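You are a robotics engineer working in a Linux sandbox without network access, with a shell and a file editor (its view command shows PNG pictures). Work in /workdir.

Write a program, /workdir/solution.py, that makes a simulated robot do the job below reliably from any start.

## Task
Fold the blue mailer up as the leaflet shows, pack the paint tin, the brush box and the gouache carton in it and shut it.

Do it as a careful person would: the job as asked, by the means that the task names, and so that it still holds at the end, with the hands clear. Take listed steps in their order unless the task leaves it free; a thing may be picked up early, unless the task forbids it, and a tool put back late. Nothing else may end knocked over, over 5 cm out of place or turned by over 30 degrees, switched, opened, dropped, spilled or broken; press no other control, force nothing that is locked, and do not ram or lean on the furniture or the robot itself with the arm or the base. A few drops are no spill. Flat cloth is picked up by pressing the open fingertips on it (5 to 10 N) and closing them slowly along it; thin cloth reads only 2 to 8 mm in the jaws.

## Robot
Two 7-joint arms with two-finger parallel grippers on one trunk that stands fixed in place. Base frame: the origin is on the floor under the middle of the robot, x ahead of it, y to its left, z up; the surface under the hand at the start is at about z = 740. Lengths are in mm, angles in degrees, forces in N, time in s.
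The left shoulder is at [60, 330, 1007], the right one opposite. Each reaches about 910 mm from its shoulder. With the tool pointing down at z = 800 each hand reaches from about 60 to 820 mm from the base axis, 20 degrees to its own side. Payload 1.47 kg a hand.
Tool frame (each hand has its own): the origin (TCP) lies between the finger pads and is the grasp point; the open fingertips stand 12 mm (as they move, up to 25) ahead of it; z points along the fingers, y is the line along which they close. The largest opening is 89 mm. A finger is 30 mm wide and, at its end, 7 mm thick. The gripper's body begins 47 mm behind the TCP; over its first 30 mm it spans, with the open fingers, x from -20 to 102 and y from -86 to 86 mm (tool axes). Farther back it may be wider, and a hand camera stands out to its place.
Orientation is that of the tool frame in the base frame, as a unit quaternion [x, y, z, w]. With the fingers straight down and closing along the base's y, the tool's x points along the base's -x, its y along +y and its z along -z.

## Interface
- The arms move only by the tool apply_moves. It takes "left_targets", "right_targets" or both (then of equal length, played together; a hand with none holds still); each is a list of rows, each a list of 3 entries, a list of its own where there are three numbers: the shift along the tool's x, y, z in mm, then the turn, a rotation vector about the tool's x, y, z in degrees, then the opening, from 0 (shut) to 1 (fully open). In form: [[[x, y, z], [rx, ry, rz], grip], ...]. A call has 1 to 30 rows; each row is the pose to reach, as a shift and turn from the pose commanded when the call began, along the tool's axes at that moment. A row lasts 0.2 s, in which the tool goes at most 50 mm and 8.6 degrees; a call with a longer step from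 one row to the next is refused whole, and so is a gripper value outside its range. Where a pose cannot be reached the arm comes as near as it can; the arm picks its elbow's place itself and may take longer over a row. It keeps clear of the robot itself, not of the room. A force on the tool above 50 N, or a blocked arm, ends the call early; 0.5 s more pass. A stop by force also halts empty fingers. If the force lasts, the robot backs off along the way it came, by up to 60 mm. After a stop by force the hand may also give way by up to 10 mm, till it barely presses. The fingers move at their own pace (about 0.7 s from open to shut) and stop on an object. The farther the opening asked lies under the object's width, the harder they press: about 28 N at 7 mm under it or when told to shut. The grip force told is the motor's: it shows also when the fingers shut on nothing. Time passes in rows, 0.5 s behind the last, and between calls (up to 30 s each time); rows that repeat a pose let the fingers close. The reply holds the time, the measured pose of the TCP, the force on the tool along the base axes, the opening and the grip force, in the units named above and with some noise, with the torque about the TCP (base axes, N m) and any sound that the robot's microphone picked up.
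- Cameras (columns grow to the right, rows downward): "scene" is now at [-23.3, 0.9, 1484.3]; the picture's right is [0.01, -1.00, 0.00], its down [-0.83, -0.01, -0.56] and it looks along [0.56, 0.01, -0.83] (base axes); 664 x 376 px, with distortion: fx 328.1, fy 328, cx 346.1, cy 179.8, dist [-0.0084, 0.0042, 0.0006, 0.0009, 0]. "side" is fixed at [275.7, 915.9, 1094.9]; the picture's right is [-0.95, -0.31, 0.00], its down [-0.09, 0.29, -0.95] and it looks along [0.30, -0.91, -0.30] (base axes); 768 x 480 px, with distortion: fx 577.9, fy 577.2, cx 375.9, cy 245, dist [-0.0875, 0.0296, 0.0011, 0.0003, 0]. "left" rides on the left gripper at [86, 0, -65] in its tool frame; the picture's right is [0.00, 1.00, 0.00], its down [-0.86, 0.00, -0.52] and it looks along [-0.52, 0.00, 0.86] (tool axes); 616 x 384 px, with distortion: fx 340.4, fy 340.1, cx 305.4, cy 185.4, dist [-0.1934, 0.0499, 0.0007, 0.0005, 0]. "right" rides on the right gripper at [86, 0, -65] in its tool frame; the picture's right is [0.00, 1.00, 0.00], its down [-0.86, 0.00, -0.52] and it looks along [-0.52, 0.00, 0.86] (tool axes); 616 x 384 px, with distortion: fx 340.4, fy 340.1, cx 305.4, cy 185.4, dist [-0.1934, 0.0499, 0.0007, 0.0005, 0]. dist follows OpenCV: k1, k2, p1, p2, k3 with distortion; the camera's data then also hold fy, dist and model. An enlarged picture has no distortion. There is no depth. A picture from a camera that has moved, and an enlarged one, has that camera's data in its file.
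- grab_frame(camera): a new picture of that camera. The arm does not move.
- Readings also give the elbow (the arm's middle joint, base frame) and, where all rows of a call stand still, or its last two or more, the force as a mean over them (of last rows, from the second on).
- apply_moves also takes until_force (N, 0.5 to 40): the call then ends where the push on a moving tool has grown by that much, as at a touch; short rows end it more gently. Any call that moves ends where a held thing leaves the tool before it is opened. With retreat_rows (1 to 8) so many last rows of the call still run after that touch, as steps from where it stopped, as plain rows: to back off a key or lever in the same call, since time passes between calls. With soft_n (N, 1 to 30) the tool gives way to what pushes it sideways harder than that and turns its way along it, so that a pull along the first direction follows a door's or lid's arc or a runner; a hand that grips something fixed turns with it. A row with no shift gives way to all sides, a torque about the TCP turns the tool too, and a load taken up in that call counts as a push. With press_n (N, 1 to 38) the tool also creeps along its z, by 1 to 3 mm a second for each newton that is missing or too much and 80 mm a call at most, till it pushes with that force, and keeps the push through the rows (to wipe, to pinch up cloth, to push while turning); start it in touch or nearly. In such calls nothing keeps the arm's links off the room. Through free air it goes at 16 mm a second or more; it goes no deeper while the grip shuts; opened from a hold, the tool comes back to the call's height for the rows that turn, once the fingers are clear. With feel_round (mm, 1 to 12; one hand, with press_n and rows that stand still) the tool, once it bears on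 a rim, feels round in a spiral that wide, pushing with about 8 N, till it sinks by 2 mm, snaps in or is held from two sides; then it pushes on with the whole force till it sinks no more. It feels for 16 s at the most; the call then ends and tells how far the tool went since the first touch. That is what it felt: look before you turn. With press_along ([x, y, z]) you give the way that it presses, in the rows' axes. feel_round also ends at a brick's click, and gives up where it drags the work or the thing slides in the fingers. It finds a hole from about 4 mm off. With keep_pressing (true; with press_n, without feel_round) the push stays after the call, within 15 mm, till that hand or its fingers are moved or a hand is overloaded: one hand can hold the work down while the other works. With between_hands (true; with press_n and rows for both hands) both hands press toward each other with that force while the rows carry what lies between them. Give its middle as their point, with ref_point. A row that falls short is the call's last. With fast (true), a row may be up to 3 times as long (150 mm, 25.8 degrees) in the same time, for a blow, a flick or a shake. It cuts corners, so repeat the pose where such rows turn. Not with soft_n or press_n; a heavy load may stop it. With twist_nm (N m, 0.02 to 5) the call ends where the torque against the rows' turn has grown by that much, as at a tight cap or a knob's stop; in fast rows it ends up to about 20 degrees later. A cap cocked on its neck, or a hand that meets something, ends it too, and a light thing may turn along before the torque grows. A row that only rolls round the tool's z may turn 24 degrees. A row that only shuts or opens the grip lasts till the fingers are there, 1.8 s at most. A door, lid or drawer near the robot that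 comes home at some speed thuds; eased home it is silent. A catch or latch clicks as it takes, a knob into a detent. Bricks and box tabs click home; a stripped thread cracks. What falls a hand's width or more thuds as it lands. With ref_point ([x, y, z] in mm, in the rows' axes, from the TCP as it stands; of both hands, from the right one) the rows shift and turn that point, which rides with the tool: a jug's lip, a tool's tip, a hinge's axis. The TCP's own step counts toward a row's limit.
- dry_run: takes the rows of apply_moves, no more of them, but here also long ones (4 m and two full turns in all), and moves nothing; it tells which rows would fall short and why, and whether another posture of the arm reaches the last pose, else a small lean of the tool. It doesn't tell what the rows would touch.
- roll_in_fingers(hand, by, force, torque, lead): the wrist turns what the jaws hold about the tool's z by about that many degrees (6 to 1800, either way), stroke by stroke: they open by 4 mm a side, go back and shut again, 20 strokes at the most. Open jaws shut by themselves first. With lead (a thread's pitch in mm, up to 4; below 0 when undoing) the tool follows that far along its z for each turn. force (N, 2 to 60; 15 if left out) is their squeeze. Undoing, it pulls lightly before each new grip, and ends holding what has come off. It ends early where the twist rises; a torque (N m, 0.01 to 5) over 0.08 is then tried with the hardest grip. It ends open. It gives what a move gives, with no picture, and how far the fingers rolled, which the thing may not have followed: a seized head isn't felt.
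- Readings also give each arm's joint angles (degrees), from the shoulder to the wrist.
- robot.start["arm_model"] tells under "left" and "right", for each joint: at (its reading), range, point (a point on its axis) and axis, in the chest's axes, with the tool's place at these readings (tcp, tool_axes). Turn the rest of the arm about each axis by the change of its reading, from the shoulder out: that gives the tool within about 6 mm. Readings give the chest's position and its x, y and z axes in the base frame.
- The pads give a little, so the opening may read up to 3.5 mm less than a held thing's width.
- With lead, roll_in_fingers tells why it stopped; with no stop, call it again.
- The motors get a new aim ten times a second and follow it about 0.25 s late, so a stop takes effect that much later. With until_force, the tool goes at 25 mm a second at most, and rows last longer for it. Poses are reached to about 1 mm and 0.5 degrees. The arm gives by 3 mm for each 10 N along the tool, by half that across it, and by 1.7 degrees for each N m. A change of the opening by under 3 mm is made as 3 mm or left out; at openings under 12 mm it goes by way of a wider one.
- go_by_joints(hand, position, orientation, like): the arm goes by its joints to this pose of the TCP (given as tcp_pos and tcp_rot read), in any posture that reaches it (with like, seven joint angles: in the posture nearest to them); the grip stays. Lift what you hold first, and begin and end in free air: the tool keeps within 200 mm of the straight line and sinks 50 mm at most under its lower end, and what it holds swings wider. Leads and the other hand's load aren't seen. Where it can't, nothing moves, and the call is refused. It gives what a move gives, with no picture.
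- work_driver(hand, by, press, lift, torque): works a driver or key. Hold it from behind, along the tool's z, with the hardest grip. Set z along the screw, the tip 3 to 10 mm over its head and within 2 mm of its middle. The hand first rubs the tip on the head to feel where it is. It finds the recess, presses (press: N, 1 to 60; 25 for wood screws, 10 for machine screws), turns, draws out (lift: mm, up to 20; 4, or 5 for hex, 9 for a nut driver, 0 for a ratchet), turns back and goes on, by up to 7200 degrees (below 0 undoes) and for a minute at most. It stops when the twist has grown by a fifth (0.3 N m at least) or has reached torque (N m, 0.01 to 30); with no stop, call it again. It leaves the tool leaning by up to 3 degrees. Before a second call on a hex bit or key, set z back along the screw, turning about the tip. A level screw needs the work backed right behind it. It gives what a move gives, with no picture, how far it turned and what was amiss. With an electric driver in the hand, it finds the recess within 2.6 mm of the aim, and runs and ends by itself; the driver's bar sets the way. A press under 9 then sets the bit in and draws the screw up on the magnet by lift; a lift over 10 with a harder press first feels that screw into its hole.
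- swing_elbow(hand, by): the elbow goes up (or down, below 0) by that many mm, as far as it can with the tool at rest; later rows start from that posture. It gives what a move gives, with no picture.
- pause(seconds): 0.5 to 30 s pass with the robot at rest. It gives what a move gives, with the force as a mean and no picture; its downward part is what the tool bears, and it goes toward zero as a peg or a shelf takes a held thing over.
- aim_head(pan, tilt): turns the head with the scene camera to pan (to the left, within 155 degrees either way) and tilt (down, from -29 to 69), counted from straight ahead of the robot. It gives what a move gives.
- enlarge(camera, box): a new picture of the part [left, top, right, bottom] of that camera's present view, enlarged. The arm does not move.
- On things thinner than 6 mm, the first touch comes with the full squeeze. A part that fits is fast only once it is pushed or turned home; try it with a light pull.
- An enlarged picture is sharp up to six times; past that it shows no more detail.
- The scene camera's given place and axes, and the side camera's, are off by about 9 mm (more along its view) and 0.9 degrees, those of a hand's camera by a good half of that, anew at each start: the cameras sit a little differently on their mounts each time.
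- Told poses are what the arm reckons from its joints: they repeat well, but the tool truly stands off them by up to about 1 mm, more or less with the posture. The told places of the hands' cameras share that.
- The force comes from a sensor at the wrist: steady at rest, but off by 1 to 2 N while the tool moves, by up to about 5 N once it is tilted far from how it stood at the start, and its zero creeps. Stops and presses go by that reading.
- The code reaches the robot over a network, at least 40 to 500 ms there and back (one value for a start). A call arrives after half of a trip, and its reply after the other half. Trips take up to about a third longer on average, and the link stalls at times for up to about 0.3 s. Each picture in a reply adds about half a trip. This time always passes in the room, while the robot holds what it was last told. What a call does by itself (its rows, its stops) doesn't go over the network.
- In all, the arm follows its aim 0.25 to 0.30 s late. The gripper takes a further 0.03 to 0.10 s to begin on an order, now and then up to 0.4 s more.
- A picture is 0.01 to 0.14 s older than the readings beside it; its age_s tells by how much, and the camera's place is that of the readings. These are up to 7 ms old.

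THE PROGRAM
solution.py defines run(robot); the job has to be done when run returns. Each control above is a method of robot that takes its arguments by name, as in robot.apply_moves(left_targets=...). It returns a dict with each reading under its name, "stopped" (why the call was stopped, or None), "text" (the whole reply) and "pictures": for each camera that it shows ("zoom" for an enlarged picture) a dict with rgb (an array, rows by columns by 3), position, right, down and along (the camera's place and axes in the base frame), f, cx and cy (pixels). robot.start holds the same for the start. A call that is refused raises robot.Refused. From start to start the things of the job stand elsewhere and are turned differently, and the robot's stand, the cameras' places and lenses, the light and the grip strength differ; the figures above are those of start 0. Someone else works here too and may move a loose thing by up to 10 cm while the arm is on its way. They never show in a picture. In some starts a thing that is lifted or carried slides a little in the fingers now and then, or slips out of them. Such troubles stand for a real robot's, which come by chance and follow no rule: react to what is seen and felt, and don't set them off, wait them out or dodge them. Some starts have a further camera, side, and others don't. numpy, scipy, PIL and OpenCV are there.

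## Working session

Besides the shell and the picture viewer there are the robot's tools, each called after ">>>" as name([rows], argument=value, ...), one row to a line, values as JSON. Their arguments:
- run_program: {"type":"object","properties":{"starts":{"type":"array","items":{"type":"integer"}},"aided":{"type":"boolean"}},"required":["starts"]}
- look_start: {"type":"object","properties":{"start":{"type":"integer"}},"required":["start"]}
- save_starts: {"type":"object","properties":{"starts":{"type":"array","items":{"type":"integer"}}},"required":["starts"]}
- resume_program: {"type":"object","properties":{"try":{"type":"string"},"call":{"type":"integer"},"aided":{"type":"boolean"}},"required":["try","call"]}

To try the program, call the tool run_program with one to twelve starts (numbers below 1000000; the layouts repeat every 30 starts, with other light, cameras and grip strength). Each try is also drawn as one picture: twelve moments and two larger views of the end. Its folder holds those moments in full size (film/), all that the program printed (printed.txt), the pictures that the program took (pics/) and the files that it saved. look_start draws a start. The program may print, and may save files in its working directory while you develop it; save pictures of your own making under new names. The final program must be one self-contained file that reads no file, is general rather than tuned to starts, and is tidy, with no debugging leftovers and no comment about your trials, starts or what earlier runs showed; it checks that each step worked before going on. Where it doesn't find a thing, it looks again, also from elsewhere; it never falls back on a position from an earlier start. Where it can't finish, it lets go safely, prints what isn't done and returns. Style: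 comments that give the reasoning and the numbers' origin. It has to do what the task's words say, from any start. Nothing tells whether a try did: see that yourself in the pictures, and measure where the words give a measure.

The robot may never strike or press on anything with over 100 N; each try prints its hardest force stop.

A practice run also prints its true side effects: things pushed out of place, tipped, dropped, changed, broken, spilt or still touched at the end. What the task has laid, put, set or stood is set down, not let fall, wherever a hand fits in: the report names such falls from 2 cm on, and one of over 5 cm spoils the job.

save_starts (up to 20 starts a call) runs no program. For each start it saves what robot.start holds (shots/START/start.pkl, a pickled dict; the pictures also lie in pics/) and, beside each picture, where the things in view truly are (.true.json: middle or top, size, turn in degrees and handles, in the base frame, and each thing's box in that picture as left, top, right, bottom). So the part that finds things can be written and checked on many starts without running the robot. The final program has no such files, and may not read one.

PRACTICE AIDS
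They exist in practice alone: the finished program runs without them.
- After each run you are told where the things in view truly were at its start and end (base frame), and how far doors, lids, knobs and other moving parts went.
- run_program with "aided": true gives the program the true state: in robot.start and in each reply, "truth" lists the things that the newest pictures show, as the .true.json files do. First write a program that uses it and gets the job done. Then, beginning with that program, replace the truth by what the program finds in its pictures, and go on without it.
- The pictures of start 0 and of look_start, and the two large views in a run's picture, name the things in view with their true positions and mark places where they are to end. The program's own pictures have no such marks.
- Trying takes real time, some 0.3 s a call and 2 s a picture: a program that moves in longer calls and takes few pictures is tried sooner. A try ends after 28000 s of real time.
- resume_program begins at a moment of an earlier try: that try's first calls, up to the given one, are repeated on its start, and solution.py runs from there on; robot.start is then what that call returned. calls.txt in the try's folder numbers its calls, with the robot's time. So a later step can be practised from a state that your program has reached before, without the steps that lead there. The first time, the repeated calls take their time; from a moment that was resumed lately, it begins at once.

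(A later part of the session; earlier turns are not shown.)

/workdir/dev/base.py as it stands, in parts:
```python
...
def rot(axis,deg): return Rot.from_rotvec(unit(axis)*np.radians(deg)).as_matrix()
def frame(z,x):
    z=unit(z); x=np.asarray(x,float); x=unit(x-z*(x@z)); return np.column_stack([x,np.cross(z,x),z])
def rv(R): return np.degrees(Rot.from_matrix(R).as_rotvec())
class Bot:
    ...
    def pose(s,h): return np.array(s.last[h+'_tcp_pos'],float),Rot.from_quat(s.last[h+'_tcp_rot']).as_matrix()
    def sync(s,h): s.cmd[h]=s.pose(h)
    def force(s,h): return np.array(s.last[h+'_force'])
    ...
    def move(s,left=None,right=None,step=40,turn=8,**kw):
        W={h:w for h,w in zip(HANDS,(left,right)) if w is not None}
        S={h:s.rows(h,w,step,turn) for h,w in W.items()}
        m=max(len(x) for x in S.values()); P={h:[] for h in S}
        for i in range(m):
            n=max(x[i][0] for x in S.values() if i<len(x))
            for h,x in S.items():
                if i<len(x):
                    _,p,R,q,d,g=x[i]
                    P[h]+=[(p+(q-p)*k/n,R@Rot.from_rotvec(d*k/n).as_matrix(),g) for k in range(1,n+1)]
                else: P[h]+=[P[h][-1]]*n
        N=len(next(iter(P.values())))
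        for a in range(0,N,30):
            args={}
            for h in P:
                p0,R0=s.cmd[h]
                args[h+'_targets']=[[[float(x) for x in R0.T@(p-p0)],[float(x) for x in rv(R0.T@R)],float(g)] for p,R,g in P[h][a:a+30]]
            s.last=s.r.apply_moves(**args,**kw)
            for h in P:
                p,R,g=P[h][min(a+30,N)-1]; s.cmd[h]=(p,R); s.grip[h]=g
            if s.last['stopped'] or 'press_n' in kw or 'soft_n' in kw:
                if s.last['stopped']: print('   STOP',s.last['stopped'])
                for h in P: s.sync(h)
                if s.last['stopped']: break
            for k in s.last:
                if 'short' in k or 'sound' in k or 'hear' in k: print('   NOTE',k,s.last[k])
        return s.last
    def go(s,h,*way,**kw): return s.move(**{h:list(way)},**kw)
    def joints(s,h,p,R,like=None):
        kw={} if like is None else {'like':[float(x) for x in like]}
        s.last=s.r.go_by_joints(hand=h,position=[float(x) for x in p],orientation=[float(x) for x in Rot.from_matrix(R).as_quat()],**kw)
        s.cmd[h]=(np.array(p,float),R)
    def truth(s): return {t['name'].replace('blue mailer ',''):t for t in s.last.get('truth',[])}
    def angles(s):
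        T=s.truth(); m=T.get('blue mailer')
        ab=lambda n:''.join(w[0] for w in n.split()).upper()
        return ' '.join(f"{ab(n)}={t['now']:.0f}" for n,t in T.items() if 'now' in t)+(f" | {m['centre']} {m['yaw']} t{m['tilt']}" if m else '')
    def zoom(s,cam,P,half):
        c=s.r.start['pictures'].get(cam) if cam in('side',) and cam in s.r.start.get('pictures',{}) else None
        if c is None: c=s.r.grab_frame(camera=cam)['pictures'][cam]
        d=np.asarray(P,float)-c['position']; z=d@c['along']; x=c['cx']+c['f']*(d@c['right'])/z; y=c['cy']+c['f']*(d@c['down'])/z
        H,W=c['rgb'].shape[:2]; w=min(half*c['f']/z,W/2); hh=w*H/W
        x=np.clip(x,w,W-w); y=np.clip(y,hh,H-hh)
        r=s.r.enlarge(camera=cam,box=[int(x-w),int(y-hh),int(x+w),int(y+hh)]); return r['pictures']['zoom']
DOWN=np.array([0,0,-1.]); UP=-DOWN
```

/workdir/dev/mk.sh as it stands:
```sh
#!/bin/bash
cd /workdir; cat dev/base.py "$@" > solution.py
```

View /workdir/view/m.png

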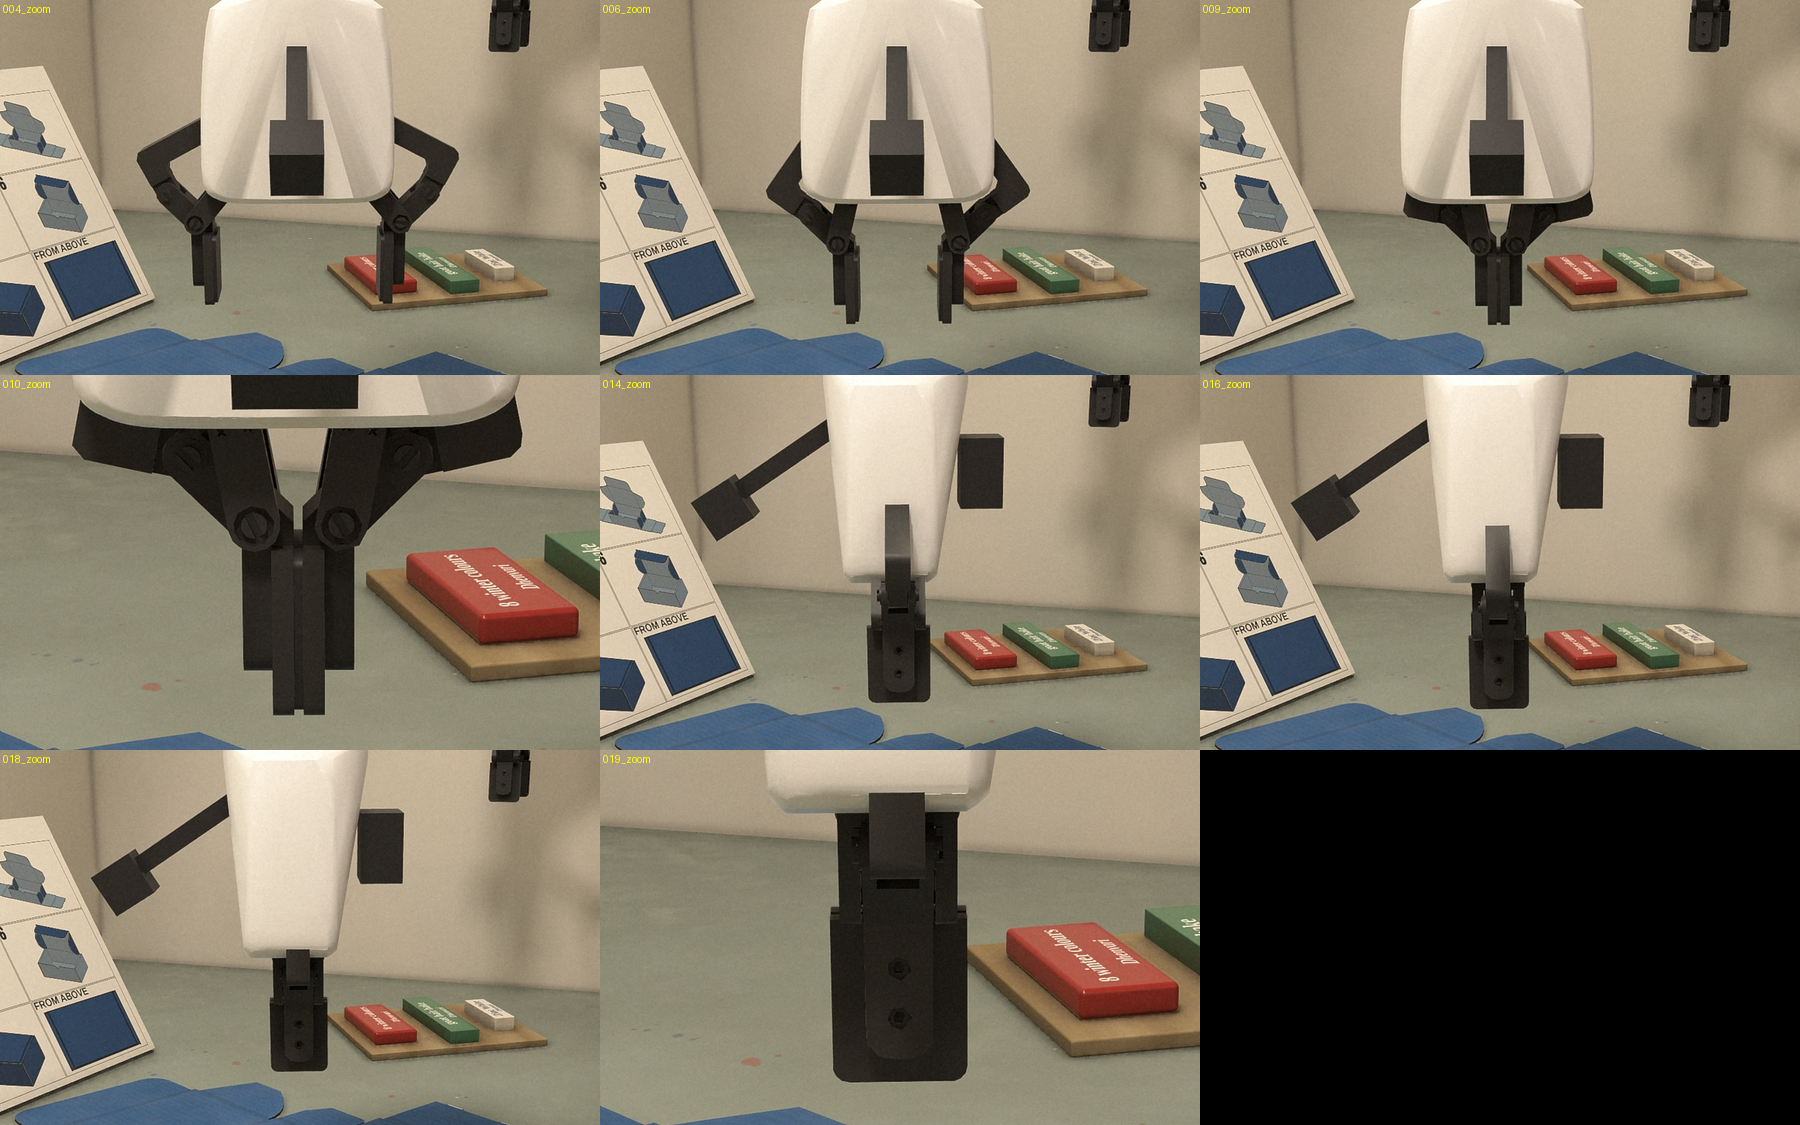

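```bash
cd /workdir; cat > dev/rect.py <<'E'
import json,numpy as np,cv2
from PIL import Image
def load(f):
    c=json.load(open(f[:-4]+'.json')); c['rgb']=np.array(Image.open(f).convert('RGB'))
    for k in('position','right','down','along'): c[k]=np.array(c[k],float)
    return c
def project(c,P):
    d=np.asarray(P,float)-c['position']; z=d@c['along']; x=d@c['right']/z; y=d@c['down']/z
    if 'dist' in c:
        k1,k2,p1,p2,k3=c['dist']; r=x*x+y*y; g=1+k1*r+k2*r*r+k3*r**3
        x,y=x*g+2*p1*x*y+p2*(r+2*x*x),y*g+p1*(r+2*y*y)+2*p2*x*y
    return np.stack([c['cx']+c['f']*x,c['cy']+c.get('fy',c['f'])*y],-1)
def rectify(c,o,yaw,z,U,V,s):
    u,v=np.meshgrid(np.arange(U[0],U[1],1/s),np.arange(V[1],V[0],-1/s)); a=np.radians(yaw)
    P=np.stack([o[0]+u*np.cos(a)-v*np.sin(a),o[1]+u*np.sin(a)+v*np.cos(a),0*u+z],-1)
    m=project(c,P).astype(np.float32)
    return cv2.remap(c['rgb'],m[...,0],m[...,1],cv2.INTER_CUBIC)
E
cat > dev/e2.py <<'E'
def run(robot):
    b=Bot(robot)
    th=np.radians(31.2)
    Rr=frame([np.sin(th),0,-np.cos(th)],[1,0,0])
    Rr=frame([-np.sin(th),0,-np.cos(th)],[-1,0,0])
    Rr=frame(DOWN,[1,0,0])@rot([0,1,0],25)
    b.joints('left',[520,200,1080],Rr)
    print(b.last['text'])
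    b.go('left',(np.array([545,200,1150])-Rr@[86,0,-65],Rr,1))
    print(b.last['text'])
    r=robot.grab_frame(camera='left')
    c=r['pictures']['left']
    for x in (50,220,390):
        for y in (0,130,260):
            robot.enlarge(camera='left',box=[x,y,x+199,y+124])
E
dev/mk.sh dev/e2.py
python3 - <<'E'
import sys; sys.path.insert(0,'/workdir/dev')
from rect import *
c=load('/workdir/runs/004_start0/pics/024_left.png')
im=rectify(c,(510,226),-120,743,(-270,270),(-150,330),2)
Image.fromarray(im).save('/workdir/view/r.png')
E
```

```text
(no output)
```

View /workdir/view/r.png

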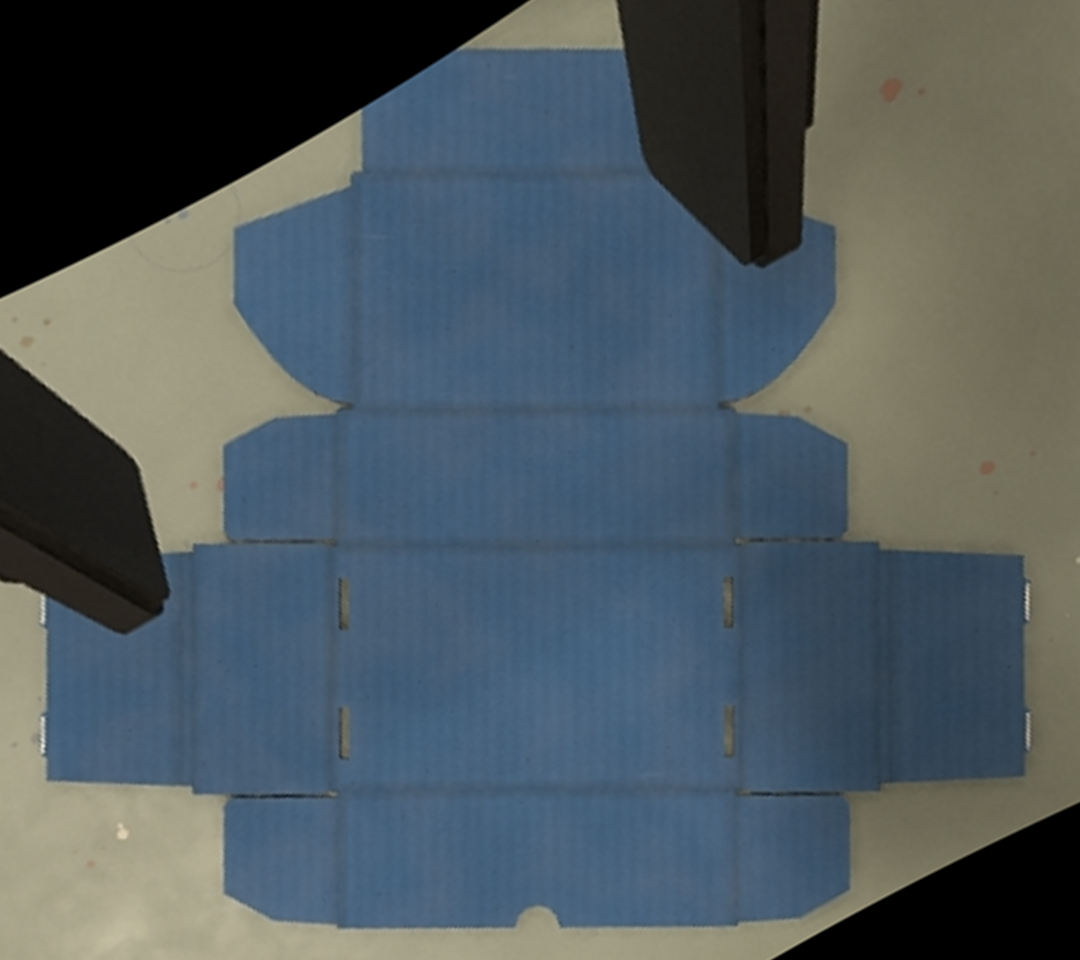

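>>> run_program(starts=[4])

```text
start 4: the program ran to its end; ended at 10 s after 12 calls; force stops 0; side effects: none; picture: runs/005_start4/film.png
truly, at the start (base frame, mm): blue mailer middle [595.0, 258.0, 741.0], turned -88.0 degrees; paint tin middle [517.0, -137.0, 757.0], turned 2.0 degrees; blue mailer inside top [599.0, 258.0, 743.0], turned -88.0 degrees; brush box middle [520.0, -215.0, 757.0], turned 2.0 degrees; gouache carton middle [523.0, -282.0, 757.0], turned 2.0 degrees; blue mailer front wall middle [499.0, 255.0, 741.0], turned to 0.0 degrees (shut 90.0, open 0.0); blue mailer right front ear middle [505.0, 127.0, 741.0], turned to -0.0 degrees (shut 90.0, open 0.0); goods board middle [520.0, -207.0, 744.0], turned 2.0 degrees; blue mailer right outer wall middle [600.0, 120.0, 741.0], turned to 0.0 degrees (shut 90.0, open 0.0); blue mailer right wall top middle [601.0, 82.0, 741.0], turned to 0.0 degrees (shut 90.0, open 0.0); blue mailer left front ear middle [496.0, 382.0, 741.0], turned to -0.0 degrees (shut 90.0, open 0.0); blue mailer right inner wall middle [602.0, 45.0, 741.0], turned to 0.0 degrees (shut 90.0, open 0.0); blue mailer left outer wall middle [591.0, 396.0, 741.0], turned to 0.0 degrees (shut 90.0, open 0.0); blue mailer right back ear middle [694.0, 133.0, 741.0], turned to 0.0 degrees (shut 90.0, open 0.0); blue mailer back wall middle [691.0, 261.0, 741.0], turned to -0.0 degrees (shut 90.0, open 0.0); blue mailer left wall top middle [590.0, 434.0, 741.0], turned to 0.0 degrees (shut 90.0, open 0.0)
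truly, at the end (base frame, mm): blue mailer middle [595.0, 258.0, 741.0], turned -88.0 degrees; paint tin middle [517.0, -137.0, 757.0], turned 2.0 degrees; blue mailer inside top [599.0, 258.0, 743.0], turned -88.0 degrees; brush box middle [520.0, -215.0, 757.0], turned 2.0 degrees; gouache carton middle [523.0, -282.0, 757.0], turned 2.0 degrees; blue mailer front wall middle [499.0, 255.0, 741.0], turned to 0.0 degrees (shut 90.0, open 0.0); blue mailer right front ear middle [505.0, 127.0, 741.0], turned to -0.0 degrees (shut 90.0, open 0.0); blue mailer right outer wall middle [600.0, 120.0, 741.0], turned to 0.0 degrees (shut 90.0, open 0.0); goods board middle [520.0, -207.0, 744.0], turned 2.0 degrees; blue mailer right wall top middle [601.0, 82.0, 741.0], turned to 0.0 degrees (shut 90.0, open 0.0); blue mailer left front ear middle [496.0, 382.0, 741.0], turned to -0.0 degrees (shut 90.0, open 0.0); blue mailer right inner wall middle [602.0, 45.0, 741.0], turned to 0.0 degrees (shut 90.0, open 0.0); blue mailer back wall middle [691.0, 261.0, 741.0], turned to -0.0 degrees (shut 90.0, open 0.0); blue mailer right back ear middle [694.0, 133.0, 741.0], turned to 0.0 degrees (shut 90.0, open 0.0); blue mailer left outer wall middle [591.0, 396.0, 741.0], turned to 0.0 degrees (shut 90.0, open 0.0); blue mailer left wall top middle [590.0, 434.0, 741.0], turned to 0.0 degrees (shut 90.0, open 0.0)
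truly, parts that move: blue mailer front wall turns from 90 (shut) to 0 (open) degrees: 0 at the start, 0 to 0 on the way, 0 at the end; blue mailer right front ear turns from 90 (shut) to 0 (open) degrees: -0 at the start, -0 to -0 on the way, -0 at the end; blue mailer right outer wall turns from 90 (shut) to 0 (open) degrees: 0 at the start, 0 to 0 on the way, 0 at the end; blue mailer right wall top turns from 90 (shut) to 0 (open) degrees: 0 at the start, 0 to 0 on the way, 0 at the end; blue mailer left front ear turns from 90 (shut) to 0 (open) degrees: -0 at the start, -0 to -0 on the way, -0 at the end; blue mailer right inner wall turns from 90 (shut) to 0 (open) degrees: 0 at the start, 0 to 0 on the way, 0 at the end; blue mailer left outer wall turns from 90 (shut) to 0 (open) degrees: 0 at the start, 0 to 0 on the way, 0 at the end; blue mailer right back ear turns from 90 (shut) to 0 (open) degrees: 0 at the start, 0 to 0 on the way, 0 at the end
time_s: 3.8
left_tcp_pos: [520.8, 200.2, 1079.6]
left_tcp_rot: [0.977, -0.001, 0.215, -0.001]
left_force: [-0.1, -0.4, 0.3]
left_moment: [0.07, -0.01, 0.02]
left_opening: 88.8
left_grip_force: 0.0
left_joint angles: [-55.0, -40.5, 57.0, 123.0, 38.0, 58.8, -11.7]
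left_elbow: [-1.0, 166.3, 1247.9]
right_tcp_pos: [429.1, -173.5, 1078.6]
right_tcp_rot: [0.0, 1.0, 0.0, 0.0]
right_force: [0.1, -0.1, -0.1]
right_moment: [0.01, 0.01, 0.0]
right_opening: 88.8
right_grip_force: 0.1
right_joint angles: [43.9, -16.0, -17.8, 114.2, -4.9, 81.0, -152.5]
right_elbow: [48.0, -364.0, 1302.2]
chest position: [0.1, -0.2, 1007.0]
chest axes: [[1.0, 0.0, 0.0], [0.0, 1.0, 0.0], [0.0, 0.0, 1.0]]
head pan, tilt: [8.3, 53.6]
time_s: 4.8
left_tcp_pos: [494.5, 200.7, 1054.6]
left_tcp_rot: [0.976, -0.001, 0.216, -0.001]
left_force: [0.1, -0.3, 0.2]
left_moment: [0.06, 0.01, 0.01]
left_opening: 88.8
left_grip_force: 0.1
left_joint angles: [-50.2, -45.3, 54.7, 130.6, 41.5, 57.2, -13.5]
left_elbow: [-26.9, 158.9, 1235.1]
right_tcp_pos: [429.1, -173.5, 1078.6]
right_tcp_rot: [0.0, 1.0, 0.0, 0.0]
right_force: [-0.2, 0.1, -0.2]
right_moment: [-0.01, -0.02, 0.0]
right_opening: 88.8
right_grip_force: 0.0
right_joint angles: [43.9, -15.9, -17.8, 114.2, -4.9, 81.0, -152.5]
right_elbow: [48.0, -364.0, 1302.2]
left joints allow a turn about the tool's z of: [190.0, -210.0]
chest position: [0.1, -0.2, 1007.0]
chest axes: [[1.0, 0.0, 0.0001], [0.0, 1.0, 0.0001], [-0.0001, -0.0001, 1.0]]
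head pan, tilt: [8.3, 53.6]
```

```bash
cd /workdir; python3 - <<'E'
s=open('dev/base.py').read()
s=s.replace("""            for k in s.last:
""","""            for h in P:
                e=np.linalg.norm(s.pose(h)[0]-s.cmd[h][0]); ea=np.linalg.norm(rv(s.pose(h)[1].T@s.cmd[h][1]))
                if e>10 or ea>5:
                    print('   OFF',h,round(e),round(ea),[l for l in s.last['text'].split('\\n') if not l.startswith(('left_','right_','chest','head','time'))],s.last[h+'_joint angles']); s.sync(h)
            for k in s.last:
""")
s+='''
TIP=24.0
class Mail:
    def __init__(s,c,yaw): s.o=np.array([c[0],c[1],740.]); s.R=rot(UP,yaw); s.u,s.v=s.R[:,0],s.R[:,1]
    def __call__(s,u,v,w): return s.o+s.R@np.array([u,v,w],float)
    def inv(s,p): return s.R.T@(np.asarray(p)-s.o)
    def tool(s,tip,z,x,g=None,off=(0,0,TIP)):
        R=s.R@frame(z,x); return (s(*tip)-R@np.array(off,float),R,g)
def mail(b):
    m=b.truth()['blue mailer']; return Mail(m['centre'],m['yaw'])
def tipof(b,M,h,off=(0,0,TIP)):
    p,R=b.pose(h); return M.inv(p+R@np.array(off,float))
def rep(b,M,tag=''):
    print(tag,'|',b.angles(),'| L',tipof(b,M,'left'),M.R.T@b.force('left'),'R',tipof(b,M,'right'),M.R.T@b.force('right'))
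sd=lambda a:math.sin(math.radians(a)); cd=lambda a:math.cos(math.radians(a))
'''
open('dev/base.py','w').write(s)
E
cat > dev/e3.py <<'E'
def run(robot):
    b=Bot(robot); M=mail(b)
    zl=[sd(25),0,-cd(25)]
    L=lambda u,v,w: M.tool((u,v,w),zl,[-1,0,0],0)
    Rt=lambda u,v,w: M.tool((u,v,w),DOWN,[1,0,0],0)
    b.joints('left',*L(-100,0,200)[:2]); b.joints('right',*Rt(80,-150,200)[:2])
    print(b.last['left_joint angles'],b.last['right_joint angles'])
    b.move(left=[L(-70,-20,30)],right=[Rt(65,-145,20)])
    b.go('right',Rt(65,-145,-8),until_force=2); rep(b,M,'table')
    w0=tipof(b,M,'right')[2]
    b.go('right',Rt(65,-145,w0+1.5)); rep(b,M,'table+1.5')
    b.go('left',L(-70,-20,0),until_force=2); rep(b,M,'hold')
    b.go('left',(None,None),(None,None),(None,None),(None,None),(None,None),press_n=15,keep_pressing=True,press_along=[float(x) for x in b.cmd['left'][1].T@DOWN]); rep(b,M,'press')
    b.go('right',Rt(65,-130,w0+1.0),until_force=3); rep(b,M,'edge')
    t=tipof(b,M,'right'); v0=t[1]
    for a in (3,6,10,15,20,30,45):
        b.go('right',Rt(65,v0+69*(1-cd(a))+0.5,t[2]+69*sd(a)),step=3); rep(b,M,f'arc{a}')
    b.zoom('side',M(0,-50,40),200)
E
dev/mk.sh dev/e3.py; cat > dev/out.sh <<'E'
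#!/bin/bash
cd /workdir; d=$(ls -d runs/* | sort -V | tail -1); echo $d; cut -c1-${1:-260} $d/printed.txt; tail -1 $d/calls.txt; ls $d/pics | grep png | grep -v '^000' | tr '\n' ' '
E
chmod +x dev/out.sh
```

```text
(no output)
```

>>> run_program(starts=[2], aided=true)

```text
start 2: the program ran to its end; ended at 36 s after 16 calls; force stops 0; side effects: kit mailer is still touched; picture: runs/006_start2/film.png
truly, at the start (base frame, mm): blue mailer middle [402.0, 117.0, 741.0], turned -103.0 degrees; paint tin middle [336.0, -410.0, 757.0], turned 132.0 degrees; blue mailer inside top [406.0, 116.0, 743.0], turned -103.0 degrees; brush box middle [394.0, -358.0, 757.0], turned 132.0 degrees; gouache carton middle [445.0, -313.0, 757.0], turned 132.0 degrees; blue mailer right outer wall middle [372.0, -18.0, 741.0], turned to 0.0 degrees (shut 90.0, open 0.0); blue mailer front wall middle [308.0, 138.0, 741.0], turned to 0.0 degrees (shut 90.0, open 0.0); blue mailer back wall middle [496.0, 96.0, 741.0], turned to -0.0 degrees (shut 90.0, open 0.0); blue mailer right front ear middle [282.0, 13.0, 741.0], turned to -0.0 degrees (shut 90.0, open 0.0); blue mailer right wall top middle [364.0, -55.0, 741.0], turned to 0.0 degrees (shut 90.0, open 0.0); blue mailer right back ear middle [466.0, -28.0, 741.0], turned to 0.0 degrees (shut 90.0, open 0.0); goods board middle [389.0, -363.0, 744.0], turned 132.0 degrees; blue mailer right inner wall middle [355.0, -91.0, 741.0], turned to 0.0 degrees (shut 90.0, open 0.0); blue mailer left outer wall middle [432.0, 252.0, 741.0], turned to 0.0 degrees (shut 90.0, open 0.0); blue mailer left front ear middle [337.0, 262.0, 741.0], turned to -0.0 degrees (shut 90.0, open 0.0); blue mailer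 left back ear middle [522.0, 221.0, 741.0], turned to 0.0 degrees (shut 90.0, open 0.0)
truly, at the end (base frame, mm): blue mailer middle [402.0, 117.0, 741.0], turned -103.0 degrees; paint tin middle [336.0, -410.0, 757.0], turned 132.0 degrees; blue mailer inside top [406.0, 116.0, 743.0], turned -103.0 degrees; brush box middle [394.0, -358.0, 757.0], turned 132.0 degrees; gouache carton middle [445.0, -313.0, 757.0], turned 132.0 degrees; blue mailer left outer wall middle [432.0, 251.0, 741.0], turned to 0.0 degrees (shut 90.0, open 0.0); blue mailer left front ear middle [337.0, 262.0, 742.0], turned to 0.0 degrees (shut 90.0, open 0.0); blue mailer front wall middle [309.0, 138.0, 741.0], turned to 0.0 degrees (shut 90.0, open 0.0); blue mailer right front ear middle [282.0, 13.0, 742.0], turned to 0.0 degrees (shut 90.0, open 0.0); blue mailer left wall top middle [440.0, 288.0, 742.0], turned to -0.0 degrees (shut 90.0, open 0.0); blue mailer left back ear middle [522.0, 221.0, 741.0], turned to 0.0 degrees (shut 90.0, open 0.0); blue mailer left inner wall middle [448.0, 325.0, 742.0], turned to -0.0 degrees (shut 90.0, open 0.0); blue mailer back wall middle [496.0, 96.0, 742.0], turned to 0.0 degrees (shut 90.0, open 0.0); blue mailer right outer wall middle [372.0, -18.0, 742.0], turned to -0.0 degrees (shut 90.0, open 0.0); blue mailer right wall top middle [364.0, -55.0, 742.0], turned to -0.0 degrees (shut 90.0, open 0.0); blue mailer right inner wall middle [356.0, -91.0, 742.0], turned to -0.0 degrees (shut 90.0, open 0.0)
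truly, parts that move: blue mailer right outer wall turns from 90 (shut) to 0 (open) degrees: 0 at the start, 0 to 0 on the way, -0 at the end; blue mailer front wall turns from 90 (shut) to 0 (open) degrees: 0 at the start, 0 to 0 on the way, 0 at the end; blue mailer back wall turns from 90 (shut) to 0 (open) degrees: -0 at the start, -0 to -0 on the way, 0 at the end; blue mailer right front ear turns from 90 (shut) to 0 (open) degrees: -0 at the start, -0 to -0 on the way, 0 at the end; blue mailer right wall top turns from 90 (shut) to 0 (open) degrees: 0 at the start, 0 to 0 on the way, -0 at the end; blue mailer right back ear turns from 90 (shut) to 0 (open) degrees: 0 at the start, 0 to 0 on the way, 0 at the end; blue mailer right inner wall turns from 90 (shut) to 0 (open) degrees: 0 at the start, 0 to 0 on the way, -0 at the end; blue mailer left outer wall turns from 90 (shut) to 0 (open) degrees: 0 at the start, 0 to 0 on the way, 0 at the end
144.7   -0.2] [-0.1 -0.4  0.9]
table+1.5 | LOW=0 FW=0 RFE=-0 LFE=-0 LWT=0 LBE=0 LIW=0 BW=-0 ROW=0 RWT=0 RIW=0 | [402.0, 117.0, 741.0] -103.0 t0 | L [-70.1 -20.2  30.4] [ 0.4 -0.1 -0.3] R [  64.9 -145.1    1. ] [ 0.1 -0.1 -0.2]
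   STOP stopped in row 1 (left hand): the force on the tool changed by as much as was asked; the commanded pose now lies on the row's line, as far along as the tool got
hold | LOW=0 FW=0 RFE=-0 LFE=0 LWT=-0 LBE=0 LIW=-0 BW=-0 ROW=-0 RWT=-0 RIW=-0 | [402.0, 117.0, 741.0] -103.0 t0 | L [-70.2 -20.3   9.4] [-0.6 -0.5  1.2] R [  64.9 -145.     1. ] [ 0.2 -0.1 -0.2]
press | LOW=0 FW=0 RFE=-0 LFE=0 LWT=-0 LBE=0 LIW=-0 BW=0 ROW=-0 RWT=-0 RIW=-0 | [402.0, 117.0, 741.0] -103.0 t0 | L [-70.3 -20.2   9. ] [ 0.8 -5.2 14.5] R [  64.9 -145.2    1. ] [-0.  -0.3 -0.1]
   STOP stopped in row 1 (right hand): the force on the tool changed by as much as was asked; the commanded pose now lies on the row's line, as far along as the tool got
edge | LOW=0 FW=0 RFE=0 LFE=0 LWT=-0 LBE=0 LIW=-0 BW=0 ROW=0 RWT=-0 RIW=-0 | [402.0, 117.0, 741.0] -103.0 t0 | L [-70.3 -20.2   9. ] [ 0.6 -5.3 14.9] R [  65.2 -135.3    2.1] [ 0.8 -0.3  2.5]
arc3 | LOW=0 FW=0 RFE=0 LFE=0 LWT=-0 LBE=0 LIW=-0 BW=0 ROW=0 RWT=-0 RIW=-0 | [402.0, 117.0, 741.0] -103.0 t0 | L [-70.3 -20.1   9. ] [ 0.8 -4.9 14.6] R [  64.6 -135.2    4.3] [-0.1 -0.1  0. ]
arc6 | LOW=0 FW=0 RFE=0 LFE=0 LWT=-0 LBE=0 LIW=-0 BW=0 ROW=-0 RWT=-0 RIW=-0 | [402.0, 117.0, 741.0] -103.0 t0 | L [-70.3 -20.1   9. ] [ 0.6 -4.9 14.6] R [  64.9 -134.6    7.8] [ 0.1  0.3 -0.3]
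arc10 | LOW=0 FW=0 RFE=0 LFE=0 LWT=-0 LBE=0 LIW=-0 BW=0 ROW=-0 RWT=-0 RIW=-0 | [402.0, 117.0, 741.0] -103.0 t0 | L [-70.2 -20.1   9. ] [ 0.9 -4.7 14.4] R [  65.  -134.2   12.7] [-0.  -0.3  0.2]
arc15 | LOW=0 FW=0 RFE=0 LFE=0 LWT=-0 LBE=0 LIW=-0 BW=0 ROW=-0 RWT=-0 RIW=-0 | [402.0, 117.0, 741.0] -103.0 t0 | L [-70.2 -20.1   9. ] [ 0.7 -4.5 14.3] R [  65.3 -132.4   18.5] [-0.   0.2  0.3]
arc20 | LOW=0 FW=0 RFE=0 LFE=0 LWT=-0 LBE=0 LIW=-0 BW=0 ROW=-0 RWT=-0 RIW=-0 | [402.0, 117.0, 741.0] -103.0 t0 | L [-70.3 -20.1   9. ] [ 0.6 -4.7 14.7] R [  64.5 -130.7   24. ] [0.5 0.2 0.1]
arc30 | LOW=0 FW=0 RFE=0 LFE=0 LWT=-0 LBE=0 LIW=-0 BW=0 ROW=-0 RWT=-0 RIW=-0 | [402.0, 117.0, 741.0] -103.0 t0 | L [-70.3 -20.1   9. ] [ 0.5 -4.6 14.5] R [  65.1 -126.1   35. ] [ 0.3  0.2 -0.1]
arc45 | LOW=0 LFE=0 FW=0 RFE=0 LWT=-0 LBE=0 LIW=-0 BW=0 ROW=-0 RWT=-0 RIW=-0 | [402.0, 117.0, 741.0] -103.0 t0 | L [-70.3 -20.    9. ] [ 0.7 -4.3 13.9] R [  64.8 -114.6   49.5] [ 0.3 -0.2  0.1]
```

```bash
cd /workdir; head -4 runs/006_start2/printed.txt | cut -c1-250; python3 - <<'E'
s=open('dev/base.py').read()
s=s.replace("print('   STOP',s.last['stopped'])","print('   STOP',s.last['stopped'][:70]) if 'as much as was asked' not in s.last['stopped'] else None")
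s=s.replace("""' '.join(f"{ab(n)}={t['now']:.0f}" for n,t in T.items() if 'now' in t)""","""' '.join(sorted(f"{ab(n)}={t['now']:.0f}" for n,t in T.items() if 'now' in t and abs(t['now'])>0.6))""")
s=s.replace("""f" | {m['centre']} {m['yaw']} t{m['tilt']}" if m""","""f" | {[int(x) for x in m['centre']]} {m['yaw']:.0f} t{m['tilt']}" if m""")
open('dev/base.py','w').write(s)
E
cat > dev/e3.py <<'E'
def run(robot):
    b=Bot(robot); M=mail(b)
    zl=[sd(25),0,-cd(25)]
    L=lambda u,v,w: M.tool((u,v,w),zl,[-1,0,0],0)
    b.joints('left',*L(-100,0,200)[:2]); b.joints('right',*M.tool((80,-150,200),DOWN,[1,0,0],0)[:2])
    b.move(left=[L(-70,-20,20)],right=[M.tool((65,-145,20),DOWN,[1,0,0],0)])
    b.go('left',L(-70,-20,0),until_force=10); rep(b,M,'hold')
    for tilt,x in ((0,[1,0,0]),(10,[1,0,0]),(-10,[1,0,0]),(0,[0,-1,0]),(15,[0,-1,0])):
        print('tilt',tilt,x)
        Rt=lambda u,v,w: M.tool((u,v,w),[0,sd(tilt),-cd(tilt)],x,0)
        vs=-141 if x[0] else -150
        b.go('right',Rt(65,vs,15))
        b.go('right',Rt(65,vs,-8),until_force=2)
        w0=tipof(b,M,'right')[2]; print('w0',w0)
        for v in np.arange(vs+2,vs+9,1.):
            b.go('right',Rt(65,v,w0+0.2),(None,None),(None,None)); f=M.R.T@b.force('right'); print('  ',v,tipof(b,M,'right'),f,b.angles()[:20])
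            if f[1]<-5: break
        for a in (3,6,12):
            b.go('right',Rt(65,v+69*(1-cd(a)),w0+69*sd(a)),step=1); rep(b,M,f'arc{a}')
        b.go('right',Rt(65,vs-10,15))
E
dev/mk.sh dev/e3.py
```

```text
[-19.4, -14.5, 20.4, 133.5, 31.4, 69.5, 63.4] [-20.4, -30.1, 75.8, 121.3, 31.1, 70.0, 144.6]
   STOP stopped in row 1 (right hand): the force on the tool changed by as much as was asked; the commanded pose now lies on the row's line, as far along as the tool got
table | LOW=0 FW=0 RFE=-0 LFE=-0 LWT=0 LBE=0 LIW=0 BW=-0 ROW=0 RWT=0 RIW=0 | [402.0, 117.0, 741.0] -103.0 t0 | L [-70.1 -20.2  30.4] [ 0.4 -0.4 -0.2] R [  65.2 -144.7   -0.2] [-0.1 -0.4  0.9]
table+1.5 | LOW=0 FW=0 RFE=-0 LFE=-0 LWT=0 LBE=0 LIW=0 BW=-0 ROW=0 RWT=0 RIW=0 | [402.0, 117.0, 741.0] -103.0 t0 | L [-70.1 -20.2  30.4] [ 0.4 -0.1 -0.3] R [  64.9 -145.1    1. ] [ 0.1 -0.1 -0.2]
```

>>> run_program(starts=[2], aided=true)

```text
start 2: the program ran to its end; ended at 115 s after 69 calls; force stops 0; side effects: kit mailer is still touched; picture: runs/007_start2/film.png
truly, at the start (base frame, mm): blue mailer middle [402.0, 117.0, 741.0], turned -103.0 degrees; paint tin middle [336.0, -410.0, 757.0], turned 132.0 degrees; blue mailer inside top [406.0, 116.0, 743.0], turned -103.0 degrees; brush box middle [394.0, -358.0, 757.0], turned 132.0 degrees; gouache carton middle [445.0, -313.0, 757.0], turned 132.0 degrees; blue mailer right outer wall middle [372.0, -18.0, 741.0], turned to 0.0 degrees (shut 90.0, open 0.0); blue mailer front wall middle [308.0, 138.0, 741.0], turned to 0.0 degrees (shut 90.0, open 0.0); blue mailer back wall middle [496.0, 96.0, 741.0], turned to -0.0 degrees (shut 90.0, open 0.0); blue mailer right front ear middle [282.0, 13.0, 741.0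], turned to -0.0 degrees (shut 90.0, open 0.0); blue mailer right wall top middle [364.0, -55.0, 741.0], turned to 0.0 degrees (shut 90.0, open 0.0); blue mailer right back ear middle [466.0, -28.0, 741.0], turned to 0.0 degrees (shut 90.0, open 0.0); goods board middle [389.0, -363.0, 744.0], turned 132.0 degrees; blue mailer right inner wall middle [355.0, -91.0, 741.0], turned to 0.0 degrees (shut 90.0, open 0.0); blue mailer left outer wall middle [432.0, 252.0, 741.0], turned to 0.0 degrees (shut 90.0, open 0.0); blue mailer left front ear middle [337.0, 262.0, 741.0], turned to -0.0 degrees (shut 90.0, open 0.0); blue mailer left back ear middle [522.0, 221.0, 741.0], turned to 0.0 degrees (shut 90.0, open 0.0)
truly, at the end (base frame, mm): blue mailer middle [406.0, 116.0, 741.0], turned -102.0 degrees; paint tin middle [336.0, -410.0, 757.0], turned 132.0 degrees; blue mailer inside top [410.0, 116.0, 743.0], turned -102.0 degrees; brush box middle [394.0, -358.0, 757.0], turned 132.0 degrees; gouache carton middle [445.0, -313.0, 757.0], turned 132.0 degrees; blue mailer left outer wall middle [434.0, 252.0, 741.0], turned to 0.0 degrees (shut 90.0, open 0.0); blue mailer left front ear middle [339.0, 260.0, 742.0], turned to 0.0 degrees (shut 90.0, open 0.0); blue mailer front wall middle [312.0, 136.0, 741.0], turned to 0.0 degrees (shut 90.0, open 0.0); blue mailer right front ear middle [288.0, 10.0, 741.0], turned to -0.0 degrees (shut 90.0, open 0.0); blue mailer left wall top middle [441.0, 289.0, 741.0], turned to -0.0 degrees (shut 90.0, open 0.0); blue mailer left back ear middle [524.0, 222.0, 742.0], turned to 0.0 degrees (shut 90.0, open 0.0); blue mailer left inner wall middle [449.0, 325.0, 741.0], turned to 0.0 degrees (shut 90.0, open 0.0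); blue mailer back wall middle [500.0, 97.0, 741.0], turned to -0.0 degrees (shut 90.0, open 0.0); blue mailer right outer wall middle [378.0, -19.0, 741.0], turned to -0.0 degrees (shut 90.0, open 0.0); blue mailer right wall top middle [371.0, -56.0, 741.0], turned to -0.0 degrees (shut 90.0, open 0.0); blue mailer left lid wing middle [617.0, 194.0, 741.0], turned to 0.0 degrees (shut 90.0, open 0.0)
truly, parts that move: blue mailer right outer wall turns from 90 (shut) to 0 (open) degrees: 0 at the start, 0 to 0 on the way, -0 at the end; blue mailer front wall turns from 90 (shut) to 0 (open) degrees: 0 at the start, 0 to 0 on the way, 0 at the end; blue mailer back wall turns from 90 (shut) to 0 (open) degrees: -0 at the start, -0 to -0 on the way, -0 at the end; blue mailer right front ear turns from 90 (shut) to 0 (open) degrees: -0 at the start, -0 to -0 on the way, -0 at the end; blue mailer right wall top turns from 90 (shut) to 0 (open) degrees: 0 at the start, 0 to 0 on the way, -0 at the end; blue mailer right back ear turns from 90 (shut) to 0 (open) degrees: 0 at the start, 0 to 0 on the way, 0 at the end; blue mailer right inner wall turns from 90 (shut) to 0 (open) degrees: 0 at the start, 0 to 0 on the way, -0 at the end; blue mailer left outer wall turns from 90 (shut) to 0 (open) degrees: 0 at the start, 0 to 0 on the way, 0 at the end
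 41 ["right hand out of reach, approached as far as the arm can: row 1 (row 1: the arm would meet the robot's body; short by 0.0 mm and 7.0 degrees)", "right joints allow a turn about the tool's z of: [0.0, -360.0]"] [-43.8, -52.4, 103.6, 126.9, 68.4, 61.3, 175.0]
   -144.0 [  63.6 -149.4   15.5] [ 0.1  0.2 -0.1]  | [406, 116, 741] -
   OFF right 2 41 ["right hand out of reach, approached as far as the arm can: row 1 (row 1: the arm would meet the robot's body; short by 0.0 mm and 7.0 degrees)", "right joints allow a turn about the tool's z of: [0.0, -360.0]"] [-43.8, -52.4, 103.6, 126.9, 68.4, 61.3, 175.0]
   -143.0 [  63.6 -149.4   15.5] [ 0.1  0.1 -0.1]  | [406, 116, 741] -
   OFF right 1 41 ["right hand out of reach, approached as far as the arm can: row 1 (row 1: the arm would meet the robot's body; short by 0.0 mm and 7.0 degrees)", "right joints allow a turn about the tool's z of: [0.0, -360.0]"] [-43.8, -52.4, 103.7, 126.9, 68.4, 61.3, 175.0]
   -142.0 [  63.6 -149.4   15.5] [-0.   0.1  0. ]  | [406, 116, 741] -
   OFF right 3 41 ["right hand out of reach, approached as far as the arm can: row 1 (row 1: the arm would meet the robot's body; short by 1.0 mm and 7.0 degrees)", "right joints allow a turn about the tool's z of: [0.0, -360.0]"] [-43.8, -52.4, 103.7, 126.9, 68.4, 61.3, 175.0]
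arc3 |  | [406, 116, 741] -102 t0 | L [-70.2 -20.6   9.6] [-0.3 -0.3  0. ] R [  63.6 -149.4   15.5] [0.1 0.2 0. ]
   OFF right 6 41 ["right hand out of reach, approached as far as the arm can: row 1 (row 1: the arm would meet the robot's body; short by 1.0 mm and 6.0 degrees)", "right joints allow a turn about the tool's z of: [0.0, -360.0]"] [-43.8, -52.4, 103.6, 126.9, 68.4, 61.3, 175.0]
arc6 |  | [406, 116, 741] -102 t0 | L [-70.2 -20.6   9.6] [-0.2 -0.   0.2] R [  63.6 -149.4   15.5] [ 0.1 -0.1  0.2]
   OFF right 14 41 ["right hand out of reach, approached as far as the arm can: row 1 (row 1: the arm would meet the robot's body; short by 1.0 mm and 3.0 degrees)", "right joints allow a turn about the tool's z of: [0.0, -360.0]"] [-43.8, -52.4, 103.6, 126.9, 68.4, 61.3, 175.0]
arc12 |  | [406, 116, 741] -102 t0 | L [-70.2 -20.6   9.6] [ 0.  -0.5  0. ] R [  63.6 -149.4   15.5] [0.1 0.1 0. ]
   OFF right 19 41 ["right hand out of reach, approached as far as the arm can: row 1 (row 1: the arm would meet the robot's body; short by 3.0 mm and 7.0 degrees)", "right joints allow a turn about the tool's z of: [0.0, -360.0]"] [-43.8, -52.4, 103.6, 126.9, 68.4, 61.3, 175.0]
```

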